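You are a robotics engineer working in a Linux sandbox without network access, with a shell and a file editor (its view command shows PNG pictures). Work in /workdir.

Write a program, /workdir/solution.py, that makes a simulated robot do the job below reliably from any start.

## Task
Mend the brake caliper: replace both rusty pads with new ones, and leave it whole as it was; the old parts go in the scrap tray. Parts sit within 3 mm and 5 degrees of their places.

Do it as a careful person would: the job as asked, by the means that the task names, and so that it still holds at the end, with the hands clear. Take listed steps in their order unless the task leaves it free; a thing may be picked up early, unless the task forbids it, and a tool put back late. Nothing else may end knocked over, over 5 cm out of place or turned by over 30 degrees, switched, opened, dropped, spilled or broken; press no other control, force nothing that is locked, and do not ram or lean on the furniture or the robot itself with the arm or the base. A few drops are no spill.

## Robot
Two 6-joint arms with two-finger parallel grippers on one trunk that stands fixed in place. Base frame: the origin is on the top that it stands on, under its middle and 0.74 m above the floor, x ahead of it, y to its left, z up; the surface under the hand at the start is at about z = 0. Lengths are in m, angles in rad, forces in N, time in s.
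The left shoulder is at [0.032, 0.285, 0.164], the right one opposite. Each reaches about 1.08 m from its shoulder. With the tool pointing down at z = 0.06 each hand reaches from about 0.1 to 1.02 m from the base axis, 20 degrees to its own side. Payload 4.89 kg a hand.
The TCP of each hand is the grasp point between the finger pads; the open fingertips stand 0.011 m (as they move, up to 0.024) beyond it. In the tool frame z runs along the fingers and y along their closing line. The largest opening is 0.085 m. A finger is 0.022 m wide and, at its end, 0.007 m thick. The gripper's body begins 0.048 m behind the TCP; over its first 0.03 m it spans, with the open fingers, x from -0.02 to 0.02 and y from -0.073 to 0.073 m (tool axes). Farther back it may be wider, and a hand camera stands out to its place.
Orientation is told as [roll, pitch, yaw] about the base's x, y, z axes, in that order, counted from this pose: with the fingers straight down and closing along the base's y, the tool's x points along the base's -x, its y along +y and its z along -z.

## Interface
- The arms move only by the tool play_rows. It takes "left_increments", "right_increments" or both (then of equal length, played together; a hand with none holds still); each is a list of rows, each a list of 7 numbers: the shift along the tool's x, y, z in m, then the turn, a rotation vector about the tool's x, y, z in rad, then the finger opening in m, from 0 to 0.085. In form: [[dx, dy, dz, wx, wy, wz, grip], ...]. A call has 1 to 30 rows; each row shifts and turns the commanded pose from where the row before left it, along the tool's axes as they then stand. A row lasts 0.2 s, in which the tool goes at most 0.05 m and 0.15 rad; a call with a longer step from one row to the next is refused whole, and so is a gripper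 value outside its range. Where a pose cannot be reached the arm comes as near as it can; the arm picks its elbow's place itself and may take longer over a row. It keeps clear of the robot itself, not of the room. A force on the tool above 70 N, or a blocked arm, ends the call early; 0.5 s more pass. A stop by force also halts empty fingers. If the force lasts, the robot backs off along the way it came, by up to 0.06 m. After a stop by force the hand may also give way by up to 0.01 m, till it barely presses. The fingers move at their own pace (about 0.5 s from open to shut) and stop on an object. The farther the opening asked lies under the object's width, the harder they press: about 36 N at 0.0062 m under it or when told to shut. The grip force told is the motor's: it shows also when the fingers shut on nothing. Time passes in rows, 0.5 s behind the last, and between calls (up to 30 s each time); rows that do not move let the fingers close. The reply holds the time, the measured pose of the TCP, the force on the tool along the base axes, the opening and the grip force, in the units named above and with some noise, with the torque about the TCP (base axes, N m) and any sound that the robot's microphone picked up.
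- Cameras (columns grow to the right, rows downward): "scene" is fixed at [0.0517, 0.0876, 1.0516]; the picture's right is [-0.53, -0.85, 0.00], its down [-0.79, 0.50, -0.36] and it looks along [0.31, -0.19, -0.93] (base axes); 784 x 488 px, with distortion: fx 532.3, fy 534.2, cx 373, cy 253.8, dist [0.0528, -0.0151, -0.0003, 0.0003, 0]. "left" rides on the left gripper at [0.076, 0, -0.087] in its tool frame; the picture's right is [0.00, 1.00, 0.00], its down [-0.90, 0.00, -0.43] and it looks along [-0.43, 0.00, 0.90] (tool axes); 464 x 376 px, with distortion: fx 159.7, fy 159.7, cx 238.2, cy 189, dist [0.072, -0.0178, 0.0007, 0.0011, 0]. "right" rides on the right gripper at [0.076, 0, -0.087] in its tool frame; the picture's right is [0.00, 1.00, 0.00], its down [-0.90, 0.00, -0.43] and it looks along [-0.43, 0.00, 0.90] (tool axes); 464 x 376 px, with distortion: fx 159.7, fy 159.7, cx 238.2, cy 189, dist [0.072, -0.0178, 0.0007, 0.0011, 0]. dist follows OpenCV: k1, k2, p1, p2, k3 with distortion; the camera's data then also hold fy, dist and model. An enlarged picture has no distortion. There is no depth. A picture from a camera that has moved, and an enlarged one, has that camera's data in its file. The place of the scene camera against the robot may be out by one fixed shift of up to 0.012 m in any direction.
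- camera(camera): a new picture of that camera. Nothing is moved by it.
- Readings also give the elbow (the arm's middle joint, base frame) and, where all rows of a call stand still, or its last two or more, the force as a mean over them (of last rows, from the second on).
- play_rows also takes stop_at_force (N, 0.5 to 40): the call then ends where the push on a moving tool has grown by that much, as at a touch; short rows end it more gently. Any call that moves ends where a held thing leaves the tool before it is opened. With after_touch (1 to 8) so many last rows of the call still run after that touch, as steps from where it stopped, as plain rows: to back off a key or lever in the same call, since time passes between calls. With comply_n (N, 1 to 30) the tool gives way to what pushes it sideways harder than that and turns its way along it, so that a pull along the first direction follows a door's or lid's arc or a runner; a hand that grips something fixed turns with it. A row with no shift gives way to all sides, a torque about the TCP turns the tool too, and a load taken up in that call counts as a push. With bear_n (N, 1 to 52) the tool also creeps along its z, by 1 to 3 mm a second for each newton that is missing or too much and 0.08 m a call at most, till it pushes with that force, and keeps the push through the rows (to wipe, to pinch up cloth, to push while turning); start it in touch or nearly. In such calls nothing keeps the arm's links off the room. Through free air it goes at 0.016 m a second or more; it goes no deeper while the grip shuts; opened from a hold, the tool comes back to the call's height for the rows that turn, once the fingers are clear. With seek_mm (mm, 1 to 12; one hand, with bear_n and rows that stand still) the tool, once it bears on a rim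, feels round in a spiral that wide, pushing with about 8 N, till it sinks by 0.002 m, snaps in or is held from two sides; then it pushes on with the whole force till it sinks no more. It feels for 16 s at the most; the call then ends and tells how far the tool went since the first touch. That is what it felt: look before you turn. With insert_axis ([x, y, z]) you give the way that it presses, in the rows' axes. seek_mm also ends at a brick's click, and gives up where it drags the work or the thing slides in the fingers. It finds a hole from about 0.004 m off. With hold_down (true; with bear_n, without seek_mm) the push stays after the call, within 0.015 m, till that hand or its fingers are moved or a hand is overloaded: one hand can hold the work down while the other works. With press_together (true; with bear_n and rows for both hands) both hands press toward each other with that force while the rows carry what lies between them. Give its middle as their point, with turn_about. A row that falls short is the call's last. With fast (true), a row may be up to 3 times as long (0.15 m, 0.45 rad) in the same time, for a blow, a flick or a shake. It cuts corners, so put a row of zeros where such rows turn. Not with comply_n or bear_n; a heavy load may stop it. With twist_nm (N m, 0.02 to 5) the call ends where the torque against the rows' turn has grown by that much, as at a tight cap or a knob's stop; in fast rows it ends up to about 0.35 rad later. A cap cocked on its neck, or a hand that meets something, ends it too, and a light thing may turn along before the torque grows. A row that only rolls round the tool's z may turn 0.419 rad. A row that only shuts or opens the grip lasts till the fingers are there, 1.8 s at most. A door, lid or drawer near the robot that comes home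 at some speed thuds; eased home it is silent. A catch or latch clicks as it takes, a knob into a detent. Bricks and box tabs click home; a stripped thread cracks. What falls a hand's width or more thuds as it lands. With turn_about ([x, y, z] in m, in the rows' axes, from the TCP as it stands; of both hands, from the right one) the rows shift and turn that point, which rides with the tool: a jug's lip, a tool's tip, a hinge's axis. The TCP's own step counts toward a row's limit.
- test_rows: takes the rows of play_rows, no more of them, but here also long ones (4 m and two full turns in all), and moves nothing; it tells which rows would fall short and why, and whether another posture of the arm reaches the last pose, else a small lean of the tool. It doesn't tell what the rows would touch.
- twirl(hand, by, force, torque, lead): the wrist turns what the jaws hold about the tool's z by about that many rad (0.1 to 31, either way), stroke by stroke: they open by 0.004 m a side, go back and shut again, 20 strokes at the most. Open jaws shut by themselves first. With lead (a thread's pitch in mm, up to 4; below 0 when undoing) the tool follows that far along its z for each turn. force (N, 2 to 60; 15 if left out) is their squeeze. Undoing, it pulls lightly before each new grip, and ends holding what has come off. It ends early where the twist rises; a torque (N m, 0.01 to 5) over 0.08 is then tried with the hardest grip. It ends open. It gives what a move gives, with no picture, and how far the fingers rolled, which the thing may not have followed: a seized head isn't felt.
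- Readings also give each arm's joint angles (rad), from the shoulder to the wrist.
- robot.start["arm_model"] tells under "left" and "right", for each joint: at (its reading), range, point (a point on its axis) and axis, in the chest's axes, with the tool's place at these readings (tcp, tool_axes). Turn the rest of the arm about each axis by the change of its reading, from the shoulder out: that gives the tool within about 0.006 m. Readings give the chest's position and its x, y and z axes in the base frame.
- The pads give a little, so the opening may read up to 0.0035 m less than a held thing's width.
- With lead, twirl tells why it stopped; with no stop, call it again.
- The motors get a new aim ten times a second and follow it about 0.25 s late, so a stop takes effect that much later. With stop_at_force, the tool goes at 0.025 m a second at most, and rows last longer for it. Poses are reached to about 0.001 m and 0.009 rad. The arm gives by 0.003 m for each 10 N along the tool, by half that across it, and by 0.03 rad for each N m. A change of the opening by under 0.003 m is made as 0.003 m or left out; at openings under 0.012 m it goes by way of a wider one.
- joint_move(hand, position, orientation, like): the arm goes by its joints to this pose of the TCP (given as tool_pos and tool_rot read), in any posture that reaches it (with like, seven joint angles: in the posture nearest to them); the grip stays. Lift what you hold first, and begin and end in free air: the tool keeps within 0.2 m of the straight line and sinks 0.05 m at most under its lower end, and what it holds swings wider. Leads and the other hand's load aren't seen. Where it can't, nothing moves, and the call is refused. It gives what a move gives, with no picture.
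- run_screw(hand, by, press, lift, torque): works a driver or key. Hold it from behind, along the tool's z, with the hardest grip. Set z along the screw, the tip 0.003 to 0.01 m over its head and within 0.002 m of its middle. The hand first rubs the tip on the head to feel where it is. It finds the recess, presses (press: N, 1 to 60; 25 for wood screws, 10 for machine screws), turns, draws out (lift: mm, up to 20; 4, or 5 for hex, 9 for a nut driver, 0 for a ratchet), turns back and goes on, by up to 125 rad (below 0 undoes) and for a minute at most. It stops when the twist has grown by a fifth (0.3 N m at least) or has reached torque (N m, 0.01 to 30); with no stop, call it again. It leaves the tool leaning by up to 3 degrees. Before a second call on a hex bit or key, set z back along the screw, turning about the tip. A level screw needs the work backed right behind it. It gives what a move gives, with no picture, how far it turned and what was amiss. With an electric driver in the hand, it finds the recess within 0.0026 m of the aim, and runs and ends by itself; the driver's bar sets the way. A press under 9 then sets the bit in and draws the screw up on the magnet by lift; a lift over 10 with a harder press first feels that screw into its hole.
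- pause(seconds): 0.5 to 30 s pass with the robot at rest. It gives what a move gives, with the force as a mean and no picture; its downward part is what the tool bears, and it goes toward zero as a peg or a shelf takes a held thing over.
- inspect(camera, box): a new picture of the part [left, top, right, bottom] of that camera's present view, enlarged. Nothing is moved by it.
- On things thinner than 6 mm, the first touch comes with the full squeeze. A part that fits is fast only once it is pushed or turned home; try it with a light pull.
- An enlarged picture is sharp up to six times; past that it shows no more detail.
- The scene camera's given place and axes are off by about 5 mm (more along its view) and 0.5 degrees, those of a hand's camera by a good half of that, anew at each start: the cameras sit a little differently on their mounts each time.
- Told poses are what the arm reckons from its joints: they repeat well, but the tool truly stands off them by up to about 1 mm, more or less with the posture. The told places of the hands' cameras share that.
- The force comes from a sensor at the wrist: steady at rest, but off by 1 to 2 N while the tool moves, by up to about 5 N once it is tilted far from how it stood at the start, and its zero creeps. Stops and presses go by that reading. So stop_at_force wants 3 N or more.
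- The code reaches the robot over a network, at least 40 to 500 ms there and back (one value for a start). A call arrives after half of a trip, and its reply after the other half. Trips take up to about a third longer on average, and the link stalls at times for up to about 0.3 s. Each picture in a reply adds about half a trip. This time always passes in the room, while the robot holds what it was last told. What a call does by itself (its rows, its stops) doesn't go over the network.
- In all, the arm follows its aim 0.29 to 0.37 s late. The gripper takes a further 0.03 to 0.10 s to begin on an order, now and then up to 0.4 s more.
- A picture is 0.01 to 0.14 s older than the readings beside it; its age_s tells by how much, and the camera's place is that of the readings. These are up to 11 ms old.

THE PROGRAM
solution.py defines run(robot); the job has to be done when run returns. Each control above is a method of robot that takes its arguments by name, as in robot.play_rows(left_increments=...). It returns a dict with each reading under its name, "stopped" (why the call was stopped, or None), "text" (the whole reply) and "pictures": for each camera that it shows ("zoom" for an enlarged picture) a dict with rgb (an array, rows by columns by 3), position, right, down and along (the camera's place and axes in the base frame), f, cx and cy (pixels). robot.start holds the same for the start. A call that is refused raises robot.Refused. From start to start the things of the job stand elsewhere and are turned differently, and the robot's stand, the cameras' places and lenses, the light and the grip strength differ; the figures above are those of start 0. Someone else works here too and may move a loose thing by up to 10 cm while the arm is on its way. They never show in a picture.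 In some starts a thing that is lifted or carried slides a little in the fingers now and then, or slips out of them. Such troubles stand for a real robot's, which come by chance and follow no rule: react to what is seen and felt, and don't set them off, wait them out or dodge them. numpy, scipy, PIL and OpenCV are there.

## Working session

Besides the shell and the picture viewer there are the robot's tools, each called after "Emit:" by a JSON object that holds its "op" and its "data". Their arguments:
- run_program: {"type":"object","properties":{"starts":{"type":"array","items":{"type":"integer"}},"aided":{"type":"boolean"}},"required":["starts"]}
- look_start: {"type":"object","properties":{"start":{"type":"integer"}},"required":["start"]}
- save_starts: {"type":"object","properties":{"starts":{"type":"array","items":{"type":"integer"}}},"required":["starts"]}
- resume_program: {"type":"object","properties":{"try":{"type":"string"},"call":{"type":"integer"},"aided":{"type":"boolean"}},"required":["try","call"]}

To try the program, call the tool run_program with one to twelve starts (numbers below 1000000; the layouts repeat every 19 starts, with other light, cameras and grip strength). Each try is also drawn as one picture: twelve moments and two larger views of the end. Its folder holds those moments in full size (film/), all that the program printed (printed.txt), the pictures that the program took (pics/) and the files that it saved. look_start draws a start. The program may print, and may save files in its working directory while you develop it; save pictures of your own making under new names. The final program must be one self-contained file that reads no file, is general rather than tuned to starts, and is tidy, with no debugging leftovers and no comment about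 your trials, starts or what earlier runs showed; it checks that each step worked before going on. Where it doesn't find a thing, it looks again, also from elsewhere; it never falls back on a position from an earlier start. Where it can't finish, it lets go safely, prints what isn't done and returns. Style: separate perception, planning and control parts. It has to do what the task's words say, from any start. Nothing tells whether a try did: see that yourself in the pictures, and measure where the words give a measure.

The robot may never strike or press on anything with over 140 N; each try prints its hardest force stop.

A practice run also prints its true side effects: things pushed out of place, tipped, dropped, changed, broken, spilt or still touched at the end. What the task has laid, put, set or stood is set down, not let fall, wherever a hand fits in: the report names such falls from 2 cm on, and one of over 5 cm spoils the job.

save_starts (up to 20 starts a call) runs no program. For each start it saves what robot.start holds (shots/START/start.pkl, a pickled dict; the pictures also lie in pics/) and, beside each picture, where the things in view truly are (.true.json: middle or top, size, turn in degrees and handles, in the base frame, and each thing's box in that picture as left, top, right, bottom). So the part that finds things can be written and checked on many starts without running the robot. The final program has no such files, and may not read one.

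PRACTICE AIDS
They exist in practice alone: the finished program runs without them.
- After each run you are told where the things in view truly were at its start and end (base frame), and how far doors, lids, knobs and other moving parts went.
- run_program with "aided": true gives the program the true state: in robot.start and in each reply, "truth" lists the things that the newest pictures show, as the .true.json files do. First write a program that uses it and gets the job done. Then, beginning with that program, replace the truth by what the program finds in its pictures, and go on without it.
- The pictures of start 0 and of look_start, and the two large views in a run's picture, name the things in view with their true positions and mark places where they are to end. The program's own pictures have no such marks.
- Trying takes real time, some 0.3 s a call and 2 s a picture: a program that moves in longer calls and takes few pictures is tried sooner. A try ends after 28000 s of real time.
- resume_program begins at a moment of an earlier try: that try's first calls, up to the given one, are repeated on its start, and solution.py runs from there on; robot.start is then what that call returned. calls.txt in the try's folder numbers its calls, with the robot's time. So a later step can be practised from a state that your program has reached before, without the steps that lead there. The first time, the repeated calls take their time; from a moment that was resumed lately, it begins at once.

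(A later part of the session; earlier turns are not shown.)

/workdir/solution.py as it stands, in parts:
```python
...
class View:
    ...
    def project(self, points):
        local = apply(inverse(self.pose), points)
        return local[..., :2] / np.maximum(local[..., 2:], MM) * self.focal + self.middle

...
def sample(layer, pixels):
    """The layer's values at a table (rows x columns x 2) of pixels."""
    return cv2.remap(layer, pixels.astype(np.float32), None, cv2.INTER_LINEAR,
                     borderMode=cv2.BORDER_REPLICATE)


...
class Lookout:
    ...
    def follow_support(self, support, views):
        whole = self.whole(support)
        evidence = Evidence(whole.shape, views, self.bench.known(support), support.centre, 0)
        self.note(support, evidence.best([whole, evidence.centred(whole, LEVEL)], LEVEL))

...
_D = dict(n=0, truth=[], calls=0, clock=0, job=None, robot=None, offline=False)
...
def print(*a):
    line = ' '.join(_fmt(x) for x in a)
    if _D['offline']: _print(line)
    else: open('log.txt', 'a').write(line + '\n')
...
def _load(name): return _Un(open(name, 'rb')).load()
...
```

View /tmp/a.png

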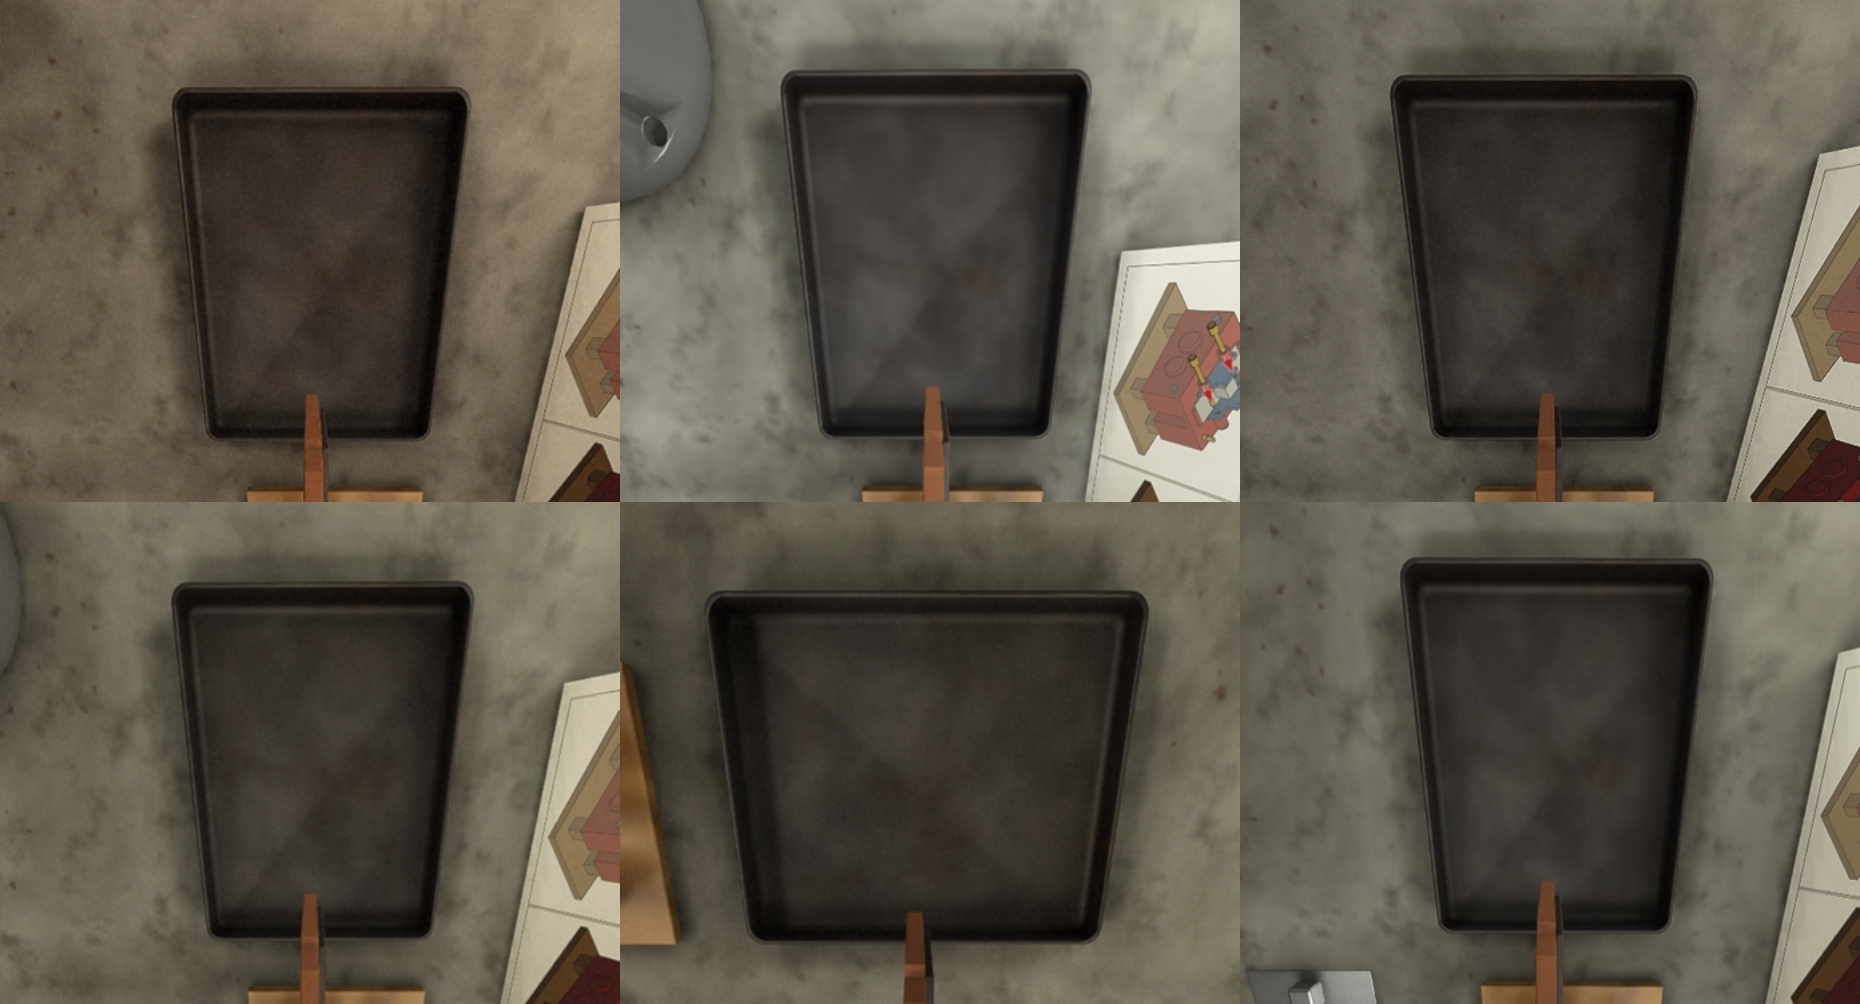

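```bash
cd /workdir && cat > /tmp/tray2.py <<'E'
import sys,glob; sys.path.insert(0,'/workdir')
import solution as S, numpy as np, cv2
from solution import *
S._D['offline']=True
for st in (0,2,4,7,8):
    k=0
    for f in sorted(glob.glob(f'runs/015_start{st}/case_*follow_support.pkl')):
        lk,t,views,a,truth=S._load(f)
        if t.shape is not S.TRAY: continue
        v=views[0]; c=np.array([x for x in truth if x['name']=='scrap tray'][0]['centre'])*(1,1,0)
        out=[]
        for ax,half in ((0,.085),(1,.105)):
          for s in (-1,1):
            r=np.arange(half-0.008,half+0.006,0.0002); o=np.arange(-0.06,0.06,0.002)
            P=np.zeros((len(o),len(r),3)); P[...,ax]=s*r; P[...,1-ax]=o[:,None]; P[...,2]=0.028
            g=np.median(sample(v.balanced.mean(2),v.project(P+c)),0)
            out.append(r[np.gradient(g).argmax()]*1e3)
        print(st,np.array(out),'sum',np.array([out[0]+out[1],out[2]+out[3]]))
        k+=1
        if k>2: break
print([x for x in truth if 'tray' in x['name']])
E
python /tmp/tray2.py
```

```text
0 [82 83 102.4 102.2] sum [165 204.6]
0 [81.8 83.4 102.6 102.4] sum [165.2 205]
0 [82 82.8 102.6 102.6] sum [164.8 205.2]
2 [81.8 83 102.4 102] sum [164.8 204.4]
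4 [85 82.6 102.4 102.4] sum [167.6 204.8]
4 [82.4 83.2 102.4 107.4] sum [165.6 209.8]
4 [85.2 82.6 102.2 102.6] sum [167.8 204.8]
7 [81.8 83 102.2 102.4] sum [164.8 204.6]
7 [82.2 82.2 102.2 102.8] sum [164.4 205]
7 [82 82.8 102.2 103] sum [164.8 205.2]
8 [81.8 83.2 103.2 102.2] sum [165 205.4]
8 [82.2 83.6 102.6 102.2] sum [165.8 204.8]
8 [81.8 83 102.4 102.2] sum [164.8 204.6]
[{'name': 'scrap tray inside', 'top': [0.365, 0.195, 0.004], 'size': [0.196, 0.156], 'yaw': -90.0}, {'name': 'scrap tray', 'centre': [0.365, 0.195, 0.014], 'size': [0.21, 0.17, 0.028], 'yaw': -90.0, 'tilt': 0, 'foot_top_z': [0.0, 0.028]}]
```

```bash
cd /workdir && awk '/^seat: new pad/{p=1} p' runs/015_start4/log.txt | cut -c1-130 | head -70
```

```text
seat: new pad
  166/344s fit pad v2 0.92/0.97 [71.5 -252.2 0] [0 0 -32.5] err [0.5 -0.2 0] y-122 t0
  166/344s fit new v2 0.93/0.95 [39.9 -232.4 9] [0.8 2.9 -32.4] err [0.5 0.4 0.6] y58 t3
  173/356s right jaws 0>4.8 38N [43.7 -235.1 98.7] [1.7 2.5 57.9] F [-1 -0.3 0.7]
  177/365s fit caliper v1 0.87/0.81 [380.3 41 0] [0 0 0.1] err [0.3 1 -0.5] y-90 t0
  178/365s fit new v2 0.87/0.96 [-21 -0.1 154.2] [0.1 -0.3 -0.1] err [0.5 0.8 0.3] y90 t0
  185/388s touch right [355.1 40 140.8] F [0 0.4 -1.7]
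  186/390s right jaws 17>16.8 0N [-26 -0.2 140.8] [0 0.2 90] F [0.3 0.2 0.9]
  188/392s fit caliper v1 0.79/0.67 [380.2 40.8 0] [0 0 0] err [0.2 0.8 -0.5] y-90 t0
  189/392s fit new v2 0.94/1.00 [-22.8 0.2 50] [0 0 -0.2] err [0.8 0.9 0] y90 t2
seat: new pad
  195/401s fit pad v2 0.94/0.98 [71.1 -253 0] [0 0 -32.4] err [0.1 -0.3 0] y-122 t0
  195/401s fit new v2 0.87/0.92 [102.3 -272.8 9] [-3.9 1.1 147.5] err [0.6 0.1 0.6] y-122 t3
  202/413s right jaws 0>4.8 36N [98.5 -269.9 98.8] [-1.6 -2.6 57.9] F [-0.3 0 0.8]
  206/422s fit caliper v1 0.88/0.90 [380.3 40.9 0] [0 0 -0.1] err [0.3 0.9 -0.5] y-90 t0
  207/422s fit new v2 0.93/0.98 [21.6 1.3 154.4] [0.2 -0.2 -179.8] err [0.3 1.3 -0.6] y-90 t0
  213/444s touch right [404.7 39.8 140.7] F [-0.1 0 -2]
  214/446s right jaws 17>16.8 0N [24.4 -1 140.7] [-0.1 -0.1 90.1] F [-0.2 0 0.5]
  216/449s fit caliper v1 0.81/0.67 [379.6 40.6 0] [0 0 0.1] err [-0.4 0.6 -0.5] y-90 t0
  217/449s fit new v2 0.85/0.94 [22.3 -0.5 50.5] [0 0 179.9] err [-1.6 1.1 0.5] y-90 t2
seat: anti-rattle plate
  223/461s fit anti-rattle v2 0.92/0.88 [-60 -189.9 -0.5] [0 0 89.9] err [-0.2 0.6 -0.5] y0 t0
  230/472s right jaws 0>20.1 39N [-60.7 -190.4 27.9] [0.1 -0.2 90.2] F [-0.5 0.2 0.7]
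  233/482s fit caliper v1 0.82/0.76 [380.1 40 0] [0 0 0] err [0.1 0 -0.5] y-90 t0
  234/482s fit anti-rattle v2 0.89/0.84 [-1.1 0.1 163.2] [0.2 0.1 0.1] err [0 0 0.2] y-90 t0
  239/491s touch right [378.9 40.1 169.7] F [-0.6 0.4 1.5]
  244/497s touch right [380.1 40.1 169.8] F [-0.6 0.2 1.2]
  249/504s touch right [378.6 40.1 169.6] F [-0.7 0.7 0.9]
  254/510s touch right [380.2 41.4 169.5] F [-0.3 0 1.3]
  258/515s touch right [380 38.8 169.7] F [-0.2 0.6 1]
  263/522s touch right [382.1 40.2 169.7] F [-1.3 -0.1 0.8]
  268/528s touch right [378.4 39.8 169.7] F [0 0.7 1.3]
  273/534s touch right [379.8 43.1 169.5] F [0.1 0.1 1]
  278/541s touch right [380.6 37 169.5] F [-0.3 0.6 1.3]
  the anti-rattle plate does not go in
  280/544s right jaws 0>20.1 39N [0.3 -3 188.9] [0 0.3 0.1] F [-0.3 0.3 -0.6]
seat: anti-rattle plate
  283/546s fit caliper v1 0.83/0.78 [380 40.2 0] [0 0 0.1] err [0 0.2 -0.5] y-90 t0
  284/546s fit anti-rattle v2 0.87/0.84 [0.2 0.1 161.8] [0.4 -0.2 0.1] err [0.2 0.2 0.8] y-90 t0
  289/556s touch right [380.5 40.8 169.4] F [-0.1 -0.3 1.3]
  291/558s touch right [380.3 40.6 169.5] F [-0.2 0.1 1.1]
  296/565s touch right [379.3 40.1 169.4] F [-0.5 0.6 1.1]
  300/570s touch right [379.7 41.6 169.5] F [-0.3 0.2 1.1]
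  305/576s touch right [379.2 38.5 169.5] F [-0.1 1.1 0.9]
  309/581s touch right [382.2 40.7 169.8] F [-0.6 0.2 1]
  314/588s touch right [377.6 41 169.5] F [-0.5 0.1 1.3]
  319/594s touch right [379.2 43.6 169.6] F [-0.1 0.1 1.3]
  322/598s touch right [379.8 37.1 169.5] F [-0.4 0.3 1.4]
  the anti-rattle plate does not go in
  324/602s right jaws 0>20.1 39N [-0.3 -3.3 189.5] [0 0 -0.2] F [-0.2 0.1 -0.7]
seat: anti-rattle plate
  327/604s fit caliper v1 0.85/0.82 [379.9 40.2 0] [0 0 0] err [-0.1 0.2 -0.5] y-90 t0
  328/604s fit anti-rattle v2 0.85/0.81 [-0.3 -0.1 162.1] [0 2.7 0.3] err [1.1 0.1 0.1] y-90 t0
  333/613s touch right [378.2 40.1 170.3] F [0.1 0.6 1.3]
  338/620s touch right [379.4 39.9 169.1] F [-0.5 0.7 0.7]
  343/626s touch right [377.9 40 170.5] F [0 1.3 1.2]
  348/632s touch right [379 41.7 170.4] F [-0.3 0.6 1]
  351/636s touch right [378.6 39.1 170.6] F [-0.1 1.1 1.1]
  356/643s touch right [381.2 40 169] F [-0.6 0.8 1.1]
  361/649s touch right [376.9 41 170.5] F [-0.3 0.6 0.9]
  366/656s touch right [379.1 43.4 168.8] F [-0.3 0.9 1.1]
  371/662s touch right [378.4 37.7 170.5] F [-0.2 1 0.7]
  the anti-rattle plate does not go in
  373/665s right jaws 0>20.1 39N [-1.7 -2.6 189.7] [0.1 -2.7 0.1] F [-0.1 0.9 -0.5]
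seat: anti-rattle plate
  375/665s fit caliper v1 0.82/0.78 [380.1 40 0] [0 0 0] err [0.1 0 -0.5] y-90 t0
  376/665s fit anti-rattle v2 0.90/0.91 [-0.1 -2.5 162.8] [0.1 -2.9 0.1] err [0.4 -0.5 0.8] y-90 t2
  381/675s touch right [380.2 40.3 169.2] F [-0.3 0.8 0.9]
  386/681s touch right [381 40.4 170.1] F [-0.7 1 1.4]
  391/688s touch right [378.2 40.5 169.5] F [-0.2 0.9 1.2]
```

```bash
cd /workdir && for s in 0 2 4 7; do echo s$s; awk '/^lay aside/{exit} 1' runs/015_start$s/log.txt | grep -E "pin v|jaws|^  [a-z]" | cut -c1-130; done; awk '/^seat: anti/{p=1} p' runs/015_start7/log.txt | grep -v "scrap v"| cut -c1-150 | head -75
```

```text
s0
  58/115s fit pin v2 0.64/0.58 [-51.2 -26.4 118.2] [13.2 -1.5 1] err [-0.6 0.3 0.4] y-90 t90
  65/128s right jaws 0>12.0 36N [-55.9 -26.9 138] [0.2 -0.7 180.2] F [-0.3 1.3 0.3]
  74/144s right jaws 24>24.5 0N [-132.4 -25.9 138.8] [0 -0.2 179.6] F [0.1 0.3 0.4]
  78/149s fit pin v2 0.81/0.92 [-127.4 -25.4 111.3] [6.9 -5.6 -0.2] err [-0.2 0.4 -0.3] y-91 t94
  82/155s fit pin v2 0.67/0.64 [-50.1 25.5 120.4] [-20.5 3.5 2] err [0.5 0.7 -1.6] y-90 t90
  88/166s right jaws 0>12.0 36N [-54.2 25.6 139.6] [0.1 0.7 180.1] F [-0.2 -0.4 -0.1]
  95/180s right jaws 24>24.5 0N [-132.7 26 138.3] [0 -0.1 179.6] F [0.3 0.5 -0.2]
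  99/185s fit pin v2 0.77/0.69 [-127.7 26.8 117.8] [22.2 -1.8 0.2] err [0.9 0 1.2] y-90 t92
s2
  44/91s fit pin v2 0.69/0.71 [-50.3 -26.3 120] [-0.1 3.7 1.3] err [0.1 0.5 -1.8] y-90 t90
  51/104s right jaws 0>12.2 43N [-54.5 -26.1 140.1] [0.1 0.3 180] F [0.7 0.4 0.2]
  59/120s right jaws 24>24.3 0N [-133 -26.4 138.2] [0.1 -0.4 180] F [0.2 -0.4 0.1]
  63/124s fit pin v2 0.68/0.66 [-128.6 -25.6 117.6] [15.5 -1.9 0] err [0.8 -0.2 1.1] y-90 t91
  67/130s fit pin v2 0.68/0.68 [-50 25 121] [-6.7 4.1 2.1] err [0.4 0.2 -1.2] y-90 t90
  74/144s right jaws 0>12.2 43N [-54.5 25.8 140.9] [0.1 1.2 180.5] F [-0.6 3.3 1]
  82/160s right jaws 24>24.3 0N [-132.3 25.8 138.5] [0.1 -0.3 179.8] F [0.5 -0.3 -0.1]
  86/165s fit pin v2 0.77/0.88 [-127.5 26.7 112.7] [17.5 -5.6 0.4] err [-0.3 0 1] y-90 t94
s4
  44/86s fit pin v2 0.72/0.71 [-49.7 -26.4 121.5] [-15.5 1.8 1] err [1 0.6 1] y-90 t90
  51/99s right jaws 0>12.1 39N [-53.1 -26.4 141] [-0.1 1.6 180.2] F [-0.4 0.6 0.2]
  58/113s right jaws 24>24.5 0N [-132.4 -25.8 138.8] [0.1 0.1 180.2] F [-0.1 0.2 0]
  62/118s fit pin v2 0.85/0.93 [-128.1 -24.6 104.3] [-7.4 -11.1 -1.3] err [-0.4 0.4 0.9] y-90 t100
  66/123s fit pin v2 0.70/0.68 [-50 25.7 120.7] [-1.7 2.4 0.5] err [0.5 0.4 -0.1] y-90 t90
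  70/132s right jaws 0>12.1 38N [-54.4 26.1 140.1] [0.1 0.9 180] F [0.1 0.6 0.6]
  78/147s right jaws 24>24.5 0N [-132.5 26.2 139.3] [-0.2 -0.1 180] F [-0.3 0.1 0.2]
  82/151s fit pin v2 0.77/0.86 [-127.9 26.1 113.9] [-26.4 -5.5 -0.9] err [0.4 0.7 2.2] y-90 t94
s7
  58/130s fit pin v2 0.66/0.56 [-50.3 -26.7 120.8] [-11.5 1 1.4] err [0.3 0 1] y-90 t90
  65/146s right jaws 0>12.1 25N [-54.1 -26.2 141] [0 1 180.9] F [0.3 2.3 0.2]
  73/164s right jaws 24>23.6 0N [-131.8 -26.3 138.3] [0.1 -0.2 180.5] F [0.6 0.2 -0.2]
  77/169s fit pin v2 0.82/0.81 [-125.2 -27 119] [16.3 -1.8 0.5] err [0.3 0.2 1.5] y-90 t91
  81/176s fit pin v2 0.75/0.69 [-50.6 25.8 120.3] [-15.9 1.2 0.7] err [0.8 -0.2 0.3] y-90 t90
  88/192s right jaws 0>12.1 25N [-54.8 26.3 139.9] [-0.1 0.7 180.4] F [0.2 2.3 0.5]
  96/209s right jaws 24>24.8 0N [-132.2 26.6 137.6] [0 0 180.1] F [0.5 -0.2 -0.4]
  100/215s fit pin v2 0.78/0.84 [-126 25.3 118.9] [-9.1 -2.3 0.3] err [0 0.3 1.7] y-90 t91
seat: anti-rattle plate
  283/636s fit anti-rattle v2 0.94/0.86 [-89.3 -191.8 0.5] [-2.7 1.4 90.1] err [-1.2 0.6 0.5] y0 t0
  290/650s right jaws 0>20.1 25N [-90.1 -191 28.9] [-2.5 -0.9 90.2] F [-0.3 -0.6 0.6]
  293/659s fit caliper v1 0.83/0.86 [330.3 40.6 0] [0 0 0.3] err [0.3 0.6 -0.5] y-90 t0
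  294/659s fit anti-rattle v2 0.82/0.67 [-0.8 0.2 162.7] [0.2 0.3 0] err [0.6 -0.2 1.7] y-90 t2
  299/671s touch right [329.3 40.5 171] F [0.1 -0.2 0.8]
  302/676s touch right [331.1 40.3 169.6] F [0.1 -0.4 0.4]
  307/683s touch right [329.3 41 170.9] F [-0.1 -0.3 0.9]
  313/696s touch right [330.8 42.8 143.5] F [0.1 -0.7 -0.5]
  314/698s right jaws 32>32.5 0N [0.5 2.1 143.7] [0 0 0.2] F [-0.1 -0.6 0.1]
  316/701s fit caliper v1 0.86/0.85 [330.4 40.5 0] [0 0 0.3] err [0.4 0.5 -0.5] y-90 t0
  317/701s fit anti-rattle v2 0.89/0.88 [0.5 2.9 114.4] [3.2 0.2 0.1] err [0.9 -0.2 0.4] y-90 t2
seat: anti-rattle plate
  320/706s fit caliper v1 0.86/0.85 [330.4 40.5 0] [0 0 0.2] err [0.4 0.5 -0.5] y-90 t0
  321/706s fit anti-rattle v2 0.87/0.82 [0.4 2.8 114.6] [3.2 0.2 0.1] err [0.8 -0.3 0.5] y-90 t2
  327/719s right jaws 0>20.1 25N [1 1.3 142.6] [3.2 0 0.6] F [0.2 -0.2 -0.1]
  330/726s fit caliper v1 0.83/0.85 [330.4 40.7 0] [0 0 0.3] err [0.4 0.7 -0.5] y-90 t0
  331/726s fit anti-rattle v2 0.89/0.87 [-0.1 0 161.1] [0.1 0.1 0.3] err [1.3 0.7 0.1] y-90 t1
  335/736s touch right [331.2 40.7 170.5] F [0.4 -0.3 0.8]
  340/744s touch right [332.2 40.4 170.8] F [-0.2 -0.6 0.8]
  345/751s touch right [329.3 40.5 170.6] F [-0.1 -0.7 0.5]
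  350/759s touch right [330.1 41.7 170.6] F [-0.2 -0.5 0.8]
  353/764s touch right [331 39 170.4] F [0.3 -0.3 0.7]
  356/768s touch right [333.1 40.7 171] F [0.3 -0.8 0.9]
  361/776s touch right [328.9 41.1 170.5] F [0 -0.2 1.4]
  366/784s touch right [331.1 44.2 170.3] F [-0.3 -0.7 1.3]
  371/792s touch right [331 38 170.3] F [0.2 -0.2 0.8]
  the anti-rattle plate does not go in
  373/796s right jaws 0>20.1 25N [0.4 -2.9 190.6] [0 0 0.5] F [-0.3 -0.7 -1]
seat: anti-rattle plate
  375/796s fit caliper v1 0.84/0.85 [330.5 40.5 0] [0 0 0.2] err [0.5 0.5 -0.5] y-90 t0
  376/796s fit anti-rattle v2 0.85/0.77 [-0.2 -2.3 162.6] [0 0 0.3] err [1.3 0.2 0.6] y-90 t1
  379/805s touch right [330.8 40.1 170.5] F [0.1 -0.4 1.2]
  384/812s touch right [332.8 39.6 170.9] F [-0.5 -0.7 1.2]
  389/820s touch right [329.9 40.4 170.2] F [0.5 -0.3 0.8]
  393/826s touch right [330.6 41.6 170.3] F [-0.4 -0.7 0.8]
  398/834s touch right [330.7 38.6 170.5] F [0.2 -0.5 1.2]
  403/841s touch right [333.7 39.4 171] F [-0.2 -0.7 0.8]
  408/849s touch right [328.6 39.7 170.5] F [0 -0.3 0.7]
  413/857s touch right [331 43.1 170.5] F [-0.2 0.1 0.7]
  419/870s touch right [331.4 38.1 144.1] F [-0.3 -0.8 -0.3]
  420/872s right jaws 32>32.5 0N [0.9 -2.4 144.2] [0.1 -0.3 0.4] F [-0.5 -0.9 0.3]
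  422/875s fit caliper v1 0.88/0.87 [330.5 40.6 0] [0 0 0.3] err [0.5 0.6 -0.5] y-90 t0
  423/875s fit anti-rattle v2 0.88/0.86 [0.2 -2.2 114.1] [-2.9 1 0.2] err [0.9 0.9 0.1] y-90 t2
seat: anti-rattle plate
  426/880s fit caliper v1 0.86/0.88 [330.4 40.6 0] [0 0 0.2] err [0.4 0.6 -0.5] y-90 t0
  427/880s fit anti-rattle v2 0.88/0.85 [0 -2.3 114] [-2.9 1 0.3] err [0.6 0.9 0] y-90 t2
  434/894s right jaws 0>20.1 25N [-0.2 -0.9 142.2] [-3.1 0.6 0.9] F [0.7 -0.4 0.3]
  437/900s fit caliper v1 0.82/0.80 [330.6 40.6 0] [0 0 0.3] err [0.6 0.6 -0.5] y-90 t0
  438/900s fit anti-rattle v2 0.85/0.73 [-0.6 -0.8 162.5] [0.2 -0.4 0.2] err [0.9 0.8 1.5] y-90 t1
  443/912s touch right [331.3 40.3 170.1] F [-0.5 -0.3 0.9]
  448/920s touch right [331.5 40.3 170.1] F [0.2 -1 0.8]
  454/933s touch right [330.1 40.8 140.5] F [0.3 -0.3 1.3]
  455/935s right jaws 32>31.9 0N [-0.5 0.1 140.5] [-0.1 -0.1 0.4] F [0 -0.4 0.4]
  457/938s fit caliper v1 0.86/0.84 [330.4 40.6 0] [0 0 0.2] err [0.4 0.6 -0.5] y-90 t0
  458/938s fit anti-rattle v2 0.88/0.86 [0.1 0.5 112.1] [0 0 0.1] err [0.5 1 0.1] y-90 t0
push home: pin
  462/953s touch left [370.7 117.7 136.9] F [-2.5 -0.8 0.6]
  472/974s fit caliper v2 0.88/0.82 [329.7 40.7 0] [0 0 0.5] err [-0.3 0.7 -0.5] y-90 t0
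  472/974s fit pin v2 0.79/0.87 [-125.3 -26 112.7] [9.8 -5.2 0.2] err [0 -0.3 0.7] y-90 t95
  479/989s right jaws 0>12.1 25N [-131.5 -26.4 131.8] [-0.1 -3.8 180.7] F [0.4 -0.4 0]
  481/993s push 70.8 [-126.4 -26.7 138.2] [-0.1 0.6 180.8] F [-16.7 -0.4 -0.5] T [1 1.9 0] L [-2.8 -0.2 47.4]
  482/995s push 61.3 [-116.9 -26.4 137.9] [0 0.5 180.7] F [-16.3 -0.6 0] T [0.8 2.3 -0.2] L [-2.4 -0.5 47.2]
  483/996s push 53.2 [-108.7 -26.8 137.9] [-0.1 0.6 180.8] F [-16.5 -0.2 -0.8] T [0.4 2.3 -0.1] L [-2.7 -0.6 46.9]
  484/998s push 43.7 [-99.3 -26.2 138.1] [-0.1 0.6 180.7] F [-15.2 -1.7 -0.5] T [1.8 2.4 -0.5] L [-2.2 -0.5 47.1]
  485/1000s push 34.9 [-90.5 -26.7 137.8] [-0.1 0.5 180.8] F [-15.3 -0.5 -1.1] T [0.5 2.4 0] L [-2.1 -0.4 47]
  486/1002s push 25.8 [-81.4 -26.1 138] [-0.1 0.5 180.7] F [-16.9 -0.7 -0.1] T [0.9 1.4 -0.4] L [-1.7 -0.6 47.2]
  487/1004s push 17.3 [-72.8 -26.3 137.6] [-0.1 0.6 180.8] F [-15.9 -0.3 -1.1] T [0.6 3.1 -0.2] L [-1.5 -0.3 47]
  488/1006s push 8.2 [-63.7 -26.8 137.7] [-0.1 0.6 180.8] F [-16.2 0.1 -0.6] T [1.1 3 0.1] L [-1.5 -0.6 46.9]
  489/1007s push 0.0 [-55.6 -26.5 138] [-0.1 0.5 180.7] F [-16.1 -1.8 1] T [1.3 2.2 -0.4] L [-1 -0.7 47]
  490/1010s touch right [278.8 13.1 138.1] F [2.7 -1.7 -1.9]
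  492/1013s right jaws 24>24.5 0N [-51.2 -27.2 138.3] [0.3 0 180.6] F [0.1 -0.3 0]
  496/1019s fit caliper v2 0.85/0.80 [331.5 39.5 0] [0 0 1.1] err [-0.5 0.5 -0.5] y-89 t0
  496/1019s fit pin v2 0.71/0.60 [-55.5 -26.3 119.6] [-11.7 -1.2 0.8] err [0 0.7 0.4] y-89 t91
  500/1030s fit caliper v1 0.90/0.94 [332.6 39.8 0] [0 0 1] err [0.6 0.8 -0.5] y-89 t0
```

```bash
cd /workdir && awk '/^  500\//{p=1} p' runs/015_start7/log.txt | grep -v -E "scrap v|fit new|fit anti"| cut -c1-150 | head -80; grep -h "rusty v\|jaws\|^  [a-z]\|STOP" runs/015_start0/log.txt | sed -n '7,16p'; grep -B4 -A3 "did not get where" runs/015_start2/log.txt
```

```text
  500/1030s fit caliper v1 0.90/0.94 [332.6 39.8 0] [0 0 1] err [0.6 0.8 -0.5] y-89 t0
  501/1030s fit caliper v1 0.92/0.97 [332.6 39.8 0] [0 0 1] err [0.6 0.8 -0.5] y-89 t0
  503/1030s fit caliper v1 0.92/0.97 [332.6 39.8 0] [0 0 1] err [0.6 0.8 -0.5] y-89 t0
  504/1030s fit pin v2 0.66/0.62 [-56.5 -26.9 118.2] [8 0.3 1.8] err [0 1.1 -1.9] y-89 t91
  505/1030s fit caliper v1 0.90/0.94 [332.7 39.9 0] [0 0 1] err [0.7 0.9 -0.5] y-89 t0
  506/1030s fit pin v2 0.79/0.79 [-126.2 25.4 112.6] [0.7 -4.4 0] err [0.5 -0.1 0] y-89 t95
  507/1030s fit caliper v1 0.91/0.96 [332.5 39.8 0] [0 0 1] err [0.5 0.8 -0.5] y-89 t0
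  509/1030s fit caliper v1 0.92/0.96 [332.6 39.8 0] [0 0 1] err [0.6 0.8 -0.5] y-89 t0
push home: pin
  514/1053s touch left [371.8 117.1 136.8] F [-2.3 -1.2 0.3]
  523/1069s fit caliper v2 0.86/0.85 [331.4 39.3 0] [0 0 1] err [-0.6 0.3 -0.5] y-89 t0
  523/1069s fit pin v2 0.74/0.62 [-55.5 -26.2 119.6] [-6.8 1.7 1.2] err [-0.1 0.7 -1.7] y-89 t91
  530/1084s right jaws 0>12.1 25N [-60.3 -25.6 139.5] [0.1 0.3 181.5] F [0.6 -0.5 0.5]
  532/1087s push 4.5 [-60.2 -25.6 139.3] [0.1 0.4 181.5] F [-12 -0.9 4.3] T [0.8 2.7 -0.7] L [-2.5 1.6 44.2]
  533/1088s push 0.4 [-56 -25.7 137.8] [0.1 0.6 181.5] F [-15.1 -0.8 0.9] T [1.3 2.7 -0.3] L [-2.6 1.6 44.4]
  534/1091s touch right [280.8 11.8 137.7] F [1.8 -1.8 0.3]
  537/1098s right jaws 24>23.6 0N [-51.6 -26.5 138.8] [0.3 -0.2 181.3] F [-0.4 -0.2 0.3]
  541/1103s fit caliper v2 0.84/0.79 [332.9 38.7 0] [0 0 1.8] err [-0.1 -0.3 -0.5] y-89 t0
  541/1103s fit pin v2 0.76/0.70 [-53.1 -25.9 119.4] [11.1 2.3 0.8] err [0.1 0.3 -2.3] y-89 t90
  545/1114s fit caliper v1 0.89/0.92 [334.2 38.9 0] [0 0 1.7] err [1.2 -0.1 -0.5] y-89 t0
  546/1114s fit caliper v1 0.91/0.93 [334.2 38.9 0] [0 0 1.7] err [1.2 -0.1 -0.5] y-89 t0
  548/1114s fit caliper v1 0.92/0.95 [334.2 38.9 0] [0 0 1.7] err [1.2 -0.1 -0.5] y-89 t0
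  549/1114s fit pin v2 0.68/0.70 [-53.6 -26.5 118.6] [8 0.9 1.3] err [0.8 0.2 -2] y-89 t90
  550/1114s fit caliper v1 0.90/0.91 [334.3 39 0] [0 0 1.7] err [1.3 0 -0.5] y-89 t0
  551/1114s fit pin v2 0.79/0.79 [-126.1 25.8 111.5] [8.6 -5.1 0.1] err [0.8 0.3 -0.6] y-89 t95
  552/1114s fit caliper v1 0.92/0.95 [334.2 38.9 0] [0 0 1.6] err [1.2 -0.1 -0.5] y-89 t0
  554/1114s fit caliper v1 0.92/0.95 [334.2 38.9 0] [0 0 1.7] err [1.2 -0.1 -0.5] y-89 t0
push home: pin
  559/1138s touch left [372.1 117.2 136.7] F [-3 -0.3 0.4]
  568/1154s fit caliper v2 0.84/0.82 [333 38.5 0] [0 0 1.7] err [0 -0.5 -0.5] y-89 t0
  568/1154s fit pin v2 0.77/0.69 [-52.3 -26.4 121.2] [7.1 2.2 1] err [0.9 -0.2 -0.5] y-89 t90
  575/1169s right jaws 0>11.5 25N [-56.1 -25.9 140.3] [-0.3 1.4 181.9] F [-0.5 0.3 -0.2]
  577/1172s touch right [277.3 11.1 139.7] F [-0.2 -0.9 2.6]
  579/1176s right jaws 24>23.6 0N [-56.6 -25.8 138.7] [-0.3 0.1 181.5] F [-0.1 -0.3 0.1]
  583/1181s fit caliper v2 0.85/0.84 [332.9 38.7 0] [0 0 1.7] err [-0.1 -0.3 -0.5] y-89 t0
  583/1181s fit pin v2 0.73/0.63 [-52.2 -27 120.6] [8.3 2.3 1.4] err [0.9 -0.3 -1.1] y-88 t91
push home: pin
  587/1188s fit caliper v2 0.88/0.84 [333.2 38.9 0] [0 0 1.7] err [0.2 -0.1 -0.5] y-89 t0
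  587/1188s fit pin v2 0.69/0.81 [-125.8 26.2 110.9] [-16.3 -8.4 -1.4] err [-0.3 -0.4 2.5] y-89 t96
  593/1201s right jaws 0>12.1 25N [-133.7 26.2 128.9] [0.2 -8.6 181.9] F [-0.2 -0.6 -0.1]
  595/1205s push 71.3 [-126.8 25.7 135.9] [-0.1 0.9 182] F [-15.4 -0.6 -0.4] T [0.4 2.7 -0.2] L [-2.6 -0.7 44.6]
  596/1207s push 62.3 [-117.8 26.2 136] [-0.1 0.9 181.9] F [-14.7 -1.1 -0.6] T [0.9 2.2 -0.4] L [-2.3 -0.5 44.4]
  597/1209s push 53.1 [-108.6 26.1 136.5] [-0.1 0.9 181.9] F [-14.2 -1 -0.7] T [0.5 2.8 -0.4] L [-2.1 -0.7 44.2]
  598/1210s push 44.2 [-99.7 26 136.5] [-0.1 0.9 181.9] F [-15.5 -1.4 -0.3] T [1.2 2.7 -0.4] L [-2.2 -0.8 44.6]
  599/1212s push 35.7 [-91.2 26.3 136] [-0.1 1 181.9] F [-15.9 -1.4 -1.1] T [1.3 2.2 -0.3] L [-2.2 -0.9 44.7]
  600/1214s push 26.8 [-82.3 26.2 136] [-0.1 0.9 181.9] F [-15.7 -0.9 -0.1] T [0.4 2.4 -0.3] L [-1.9 -0.7 44.6]
  601/1216s push 18.1 [-73.6 26.1 136.3] [0 1 182] F [-15.8 0.3 -0.5] T [0.6 3.4 0] L [-1.6 -0.7 44.3]
  602/1218s push 8.2 [-63.7 26.2 136.7] [-0.1 1 181.9] F [-16.5 -1.5 0.7] T [0.9 2.4 -0.5] L [-1.7 -0.6 44.4]
  603/1220s push 0.8 [-56.3 26.5 136.7] [-0.1 0.9 181.9] F [-16.1 -1.9 0.2] T [1 2.4 -0.8] L [-1.4 -0.6 44.1]
  604/1222s touch right [279.7 63.6 136.5] F [-1.2 -0.3 0.2]
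  605/1224s right jaws 24>23.6 0N [-53.1 26.4 137.8] [-0.1 0.1 181.9] F [-0.3 -1 0]
  609/1230s fit caliper v2 0.90/0.90 [333.5 38.6 0] [0 0 1.7] err [-0.5 -0.4 -0.5] y-89 t0
  609/1230s fit pin v2 0.71/0.62 [-56.8 25.4 121] [-10.9 1.8 1.3] err [0.3 0.5 -0.4] y-89 t91
  613/1240s fit caliper v1 0.89/0.92 [334.4 39.1 0] [0 0 1.7] err [0.4 0.1 -0.5] y-89 t0
  614/1240s fit caliper v1 0.92/0.95 [334.3 39.2 0] [0 0 1.7] err [0.3 0.2 -0.5] y-89 t0
  616/1240s fit caliper v1 0.91/0.93 [334.4 39.1 0] [0 0 1.7] err [0.4 0.1 -0.5] y-89 t0
  617/1240s fit pin v2 0.67/0.66 [-53.5 -27.3 118.2] [5.6 0.3 2.1] err [0.1 0.3 -2] y-88 t91
  618/1240s fit caliper v1 0.91/0.93 [334.3 39.1 0] [0 0 1.7] err [0.3 0.1 -0.5] y-89 t0
  619/1240s fit pin v2 0.71/0.74 [-58.3 25.8 118.4] [-4.1 -2.3 1.2] err [-0.3 1.5 0.2] y-89 t91
  620/1240s fit caliper v1 0.92/0.95 [334.4 39.2 0] [0 0 1.7] err [0.4 0.2 -0.5] y-89 t0
  622/1240s fit caliper v1 0.92/0.95 [334.4 39.2 0] [0 0 1.7] err [0.4 0.2 -0.5] y-89 t0
push home: pin
  627/1264s touch left [372.5 117 136.8] F [-2.3 -0.5 0.6]
  636/1280s fit caliper v2 0.86/0.83 [333.5 38.7 0] [0 0 1.8] err [-0.5 -0.3 -0.5] y-89 t0
  636/1280s fit pin v2 0.78/0.67 [-52.7 -26.8 120] [36.6 1.9 0.8] err [0.1 -0.3 -1.2] y-88 t91
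  640/1290s right jaws 0>11.5 25N [-57.1 -26.1 139.1] [0.1 0.4 182.5] F [-0.2 0.3 0.3]
  642/1293s push 1.3 [-57.2 -25.8 138.9] [-0.1 -0.1 181.9] F [-3.5 -4 4.1] T [1 -0.3 -0.3] L [-2.7 -0.7 44.8]
  643/1295s push 1.4 [-57.1 -25.8 138.8] [0.1 0.3 182] F [-9.7 -1.5 4.7] T [1.7 1.1 -0.1] L [-2.5 -0.9 44.3]
  644/1296s push 1.2 [-56.9 -25.8 138.8] [0.1 0.5 182.1] F [-13 -1.1 4.8] T [1.6 2 -0.1] L [-2.3 -0.6 44.4]
  645/1298s push 0.4 [-56.1 -25.7 138.5] [-0.1 0.6 182.1] F [-14.3 -3.6 5] T [0.5 2.7 0.1] L [-2.3 -1 44.4]
  646/1300s touch right [282.1 11 137.4] F [-0.3 -1.2 0.1]
  647/1302s right jaws 24>23.6 0N [-53 -25.3 138] [-0.2 -0.2 181.8] F [0.1 -0.6 -0.3]
  651/1307s fit caliper v2 0.87/0.87 [334.3 38.5 0] [0 0 2.1] err [0.3 -0.5 -0.5] y-88 t0
  651/1307s fit pin v2 0.72/0.65 [-52.6 -26.5 120] [12.1 1.9 1.1] err [0.1 0.7 -1.3] y-88 t91
push home: pin
  655/1313s fit caliper v2 0.90/0.93 [334.1 38.2 0] [0 0 2] err [0.1 -0.8 -0.5] y-88 t0
  655/1313s fit pin v2 0.70/0.61 [-57.3 25.7 120.5] [-13.3 1.4 1.2] err [0.3 0.3 -0.6] y-88 t91
  662/1328s right jaws 0>11.5 24N [-61 26.2 140.2] [0.1 1 182.4] F [0 1.8 0.5]
  664/1331s push 4.7 [-60.1 26.3 139.6] [0.1 1 182.3] F [-15.1 -1.4 4.7] T [2.3 2.8 0.3] L [-1.7 -1 44]
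  665/1332s push 0.4 [-55.8 26.2 138.3] [0.2 1.1 182.4] F [-15.4 1 2.1] T [0.6 3.4 0] L [-1.2 -1 44]
  129/260s fit rusty v2 0.74/0.93 [-24 0.3 50.6] [0 0 0.1] err [0.3 0 0.6] y90 t0
  134/270s left jaws 0>4.8 34N [-23.8 0.4 140.2] [-0.1 0.1 -90] F [0.8 -0.1 0.9]
  the scrap tray is not where it was expected
  138/281s left jaws 0>4.8 34N [-20 180.6 258.6] [-0.1 0.1 -90] F [-0.3 -1.1 -2.2]
  the scrap tray is not where it was expected
  156/321s left jaws 0>4.8 35N [57.5 256.6 259.5] [-0.1 0.5 0.1] F [-0.1 -0.6 -1.7]
  the scrap tray is not where it was expected
  174/358s left jaws 0>4.8 34N [58.4 257.8 258.6] [0 -0.1 0.3] F [0 0.1 -1.5]
  the scrap tray is not where it was expected
  192/395s left jaws 0>4.8 34N [58.2 256.5 259] [0.2 0 0.1] F [-0.1 0 -2.3]
  105/221s touch right [141 -149.5 28.4] F [0.3 0.1 0.9]
  106/222s right jaws 32>32.0 0N [-139 -189.5 28.4] [0 -0.4 90.1] F [0.3 -0.2 0.4]
  110/229s fit anti-rattle v2 0.91/0.87 [-139.3 -188.7 -0.7] [0 0 90.1] err [-0.5 1.3 -0.7] y0 t0
scrap: rusty pad
  the right arm did not get where it was sent
scrap: rusty pad
  117/245s fit caliper v2 0.86/0.84 [280 39.6 0] [0 0 0] err [0 -0.4 -0.5] y-90 t0
  117/245s fit rusty v2 0.77/0.97 [-23.9 0.6 51.2] [0 0 -0.2] err [0.6 0.3 1.2] y90 t0
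```

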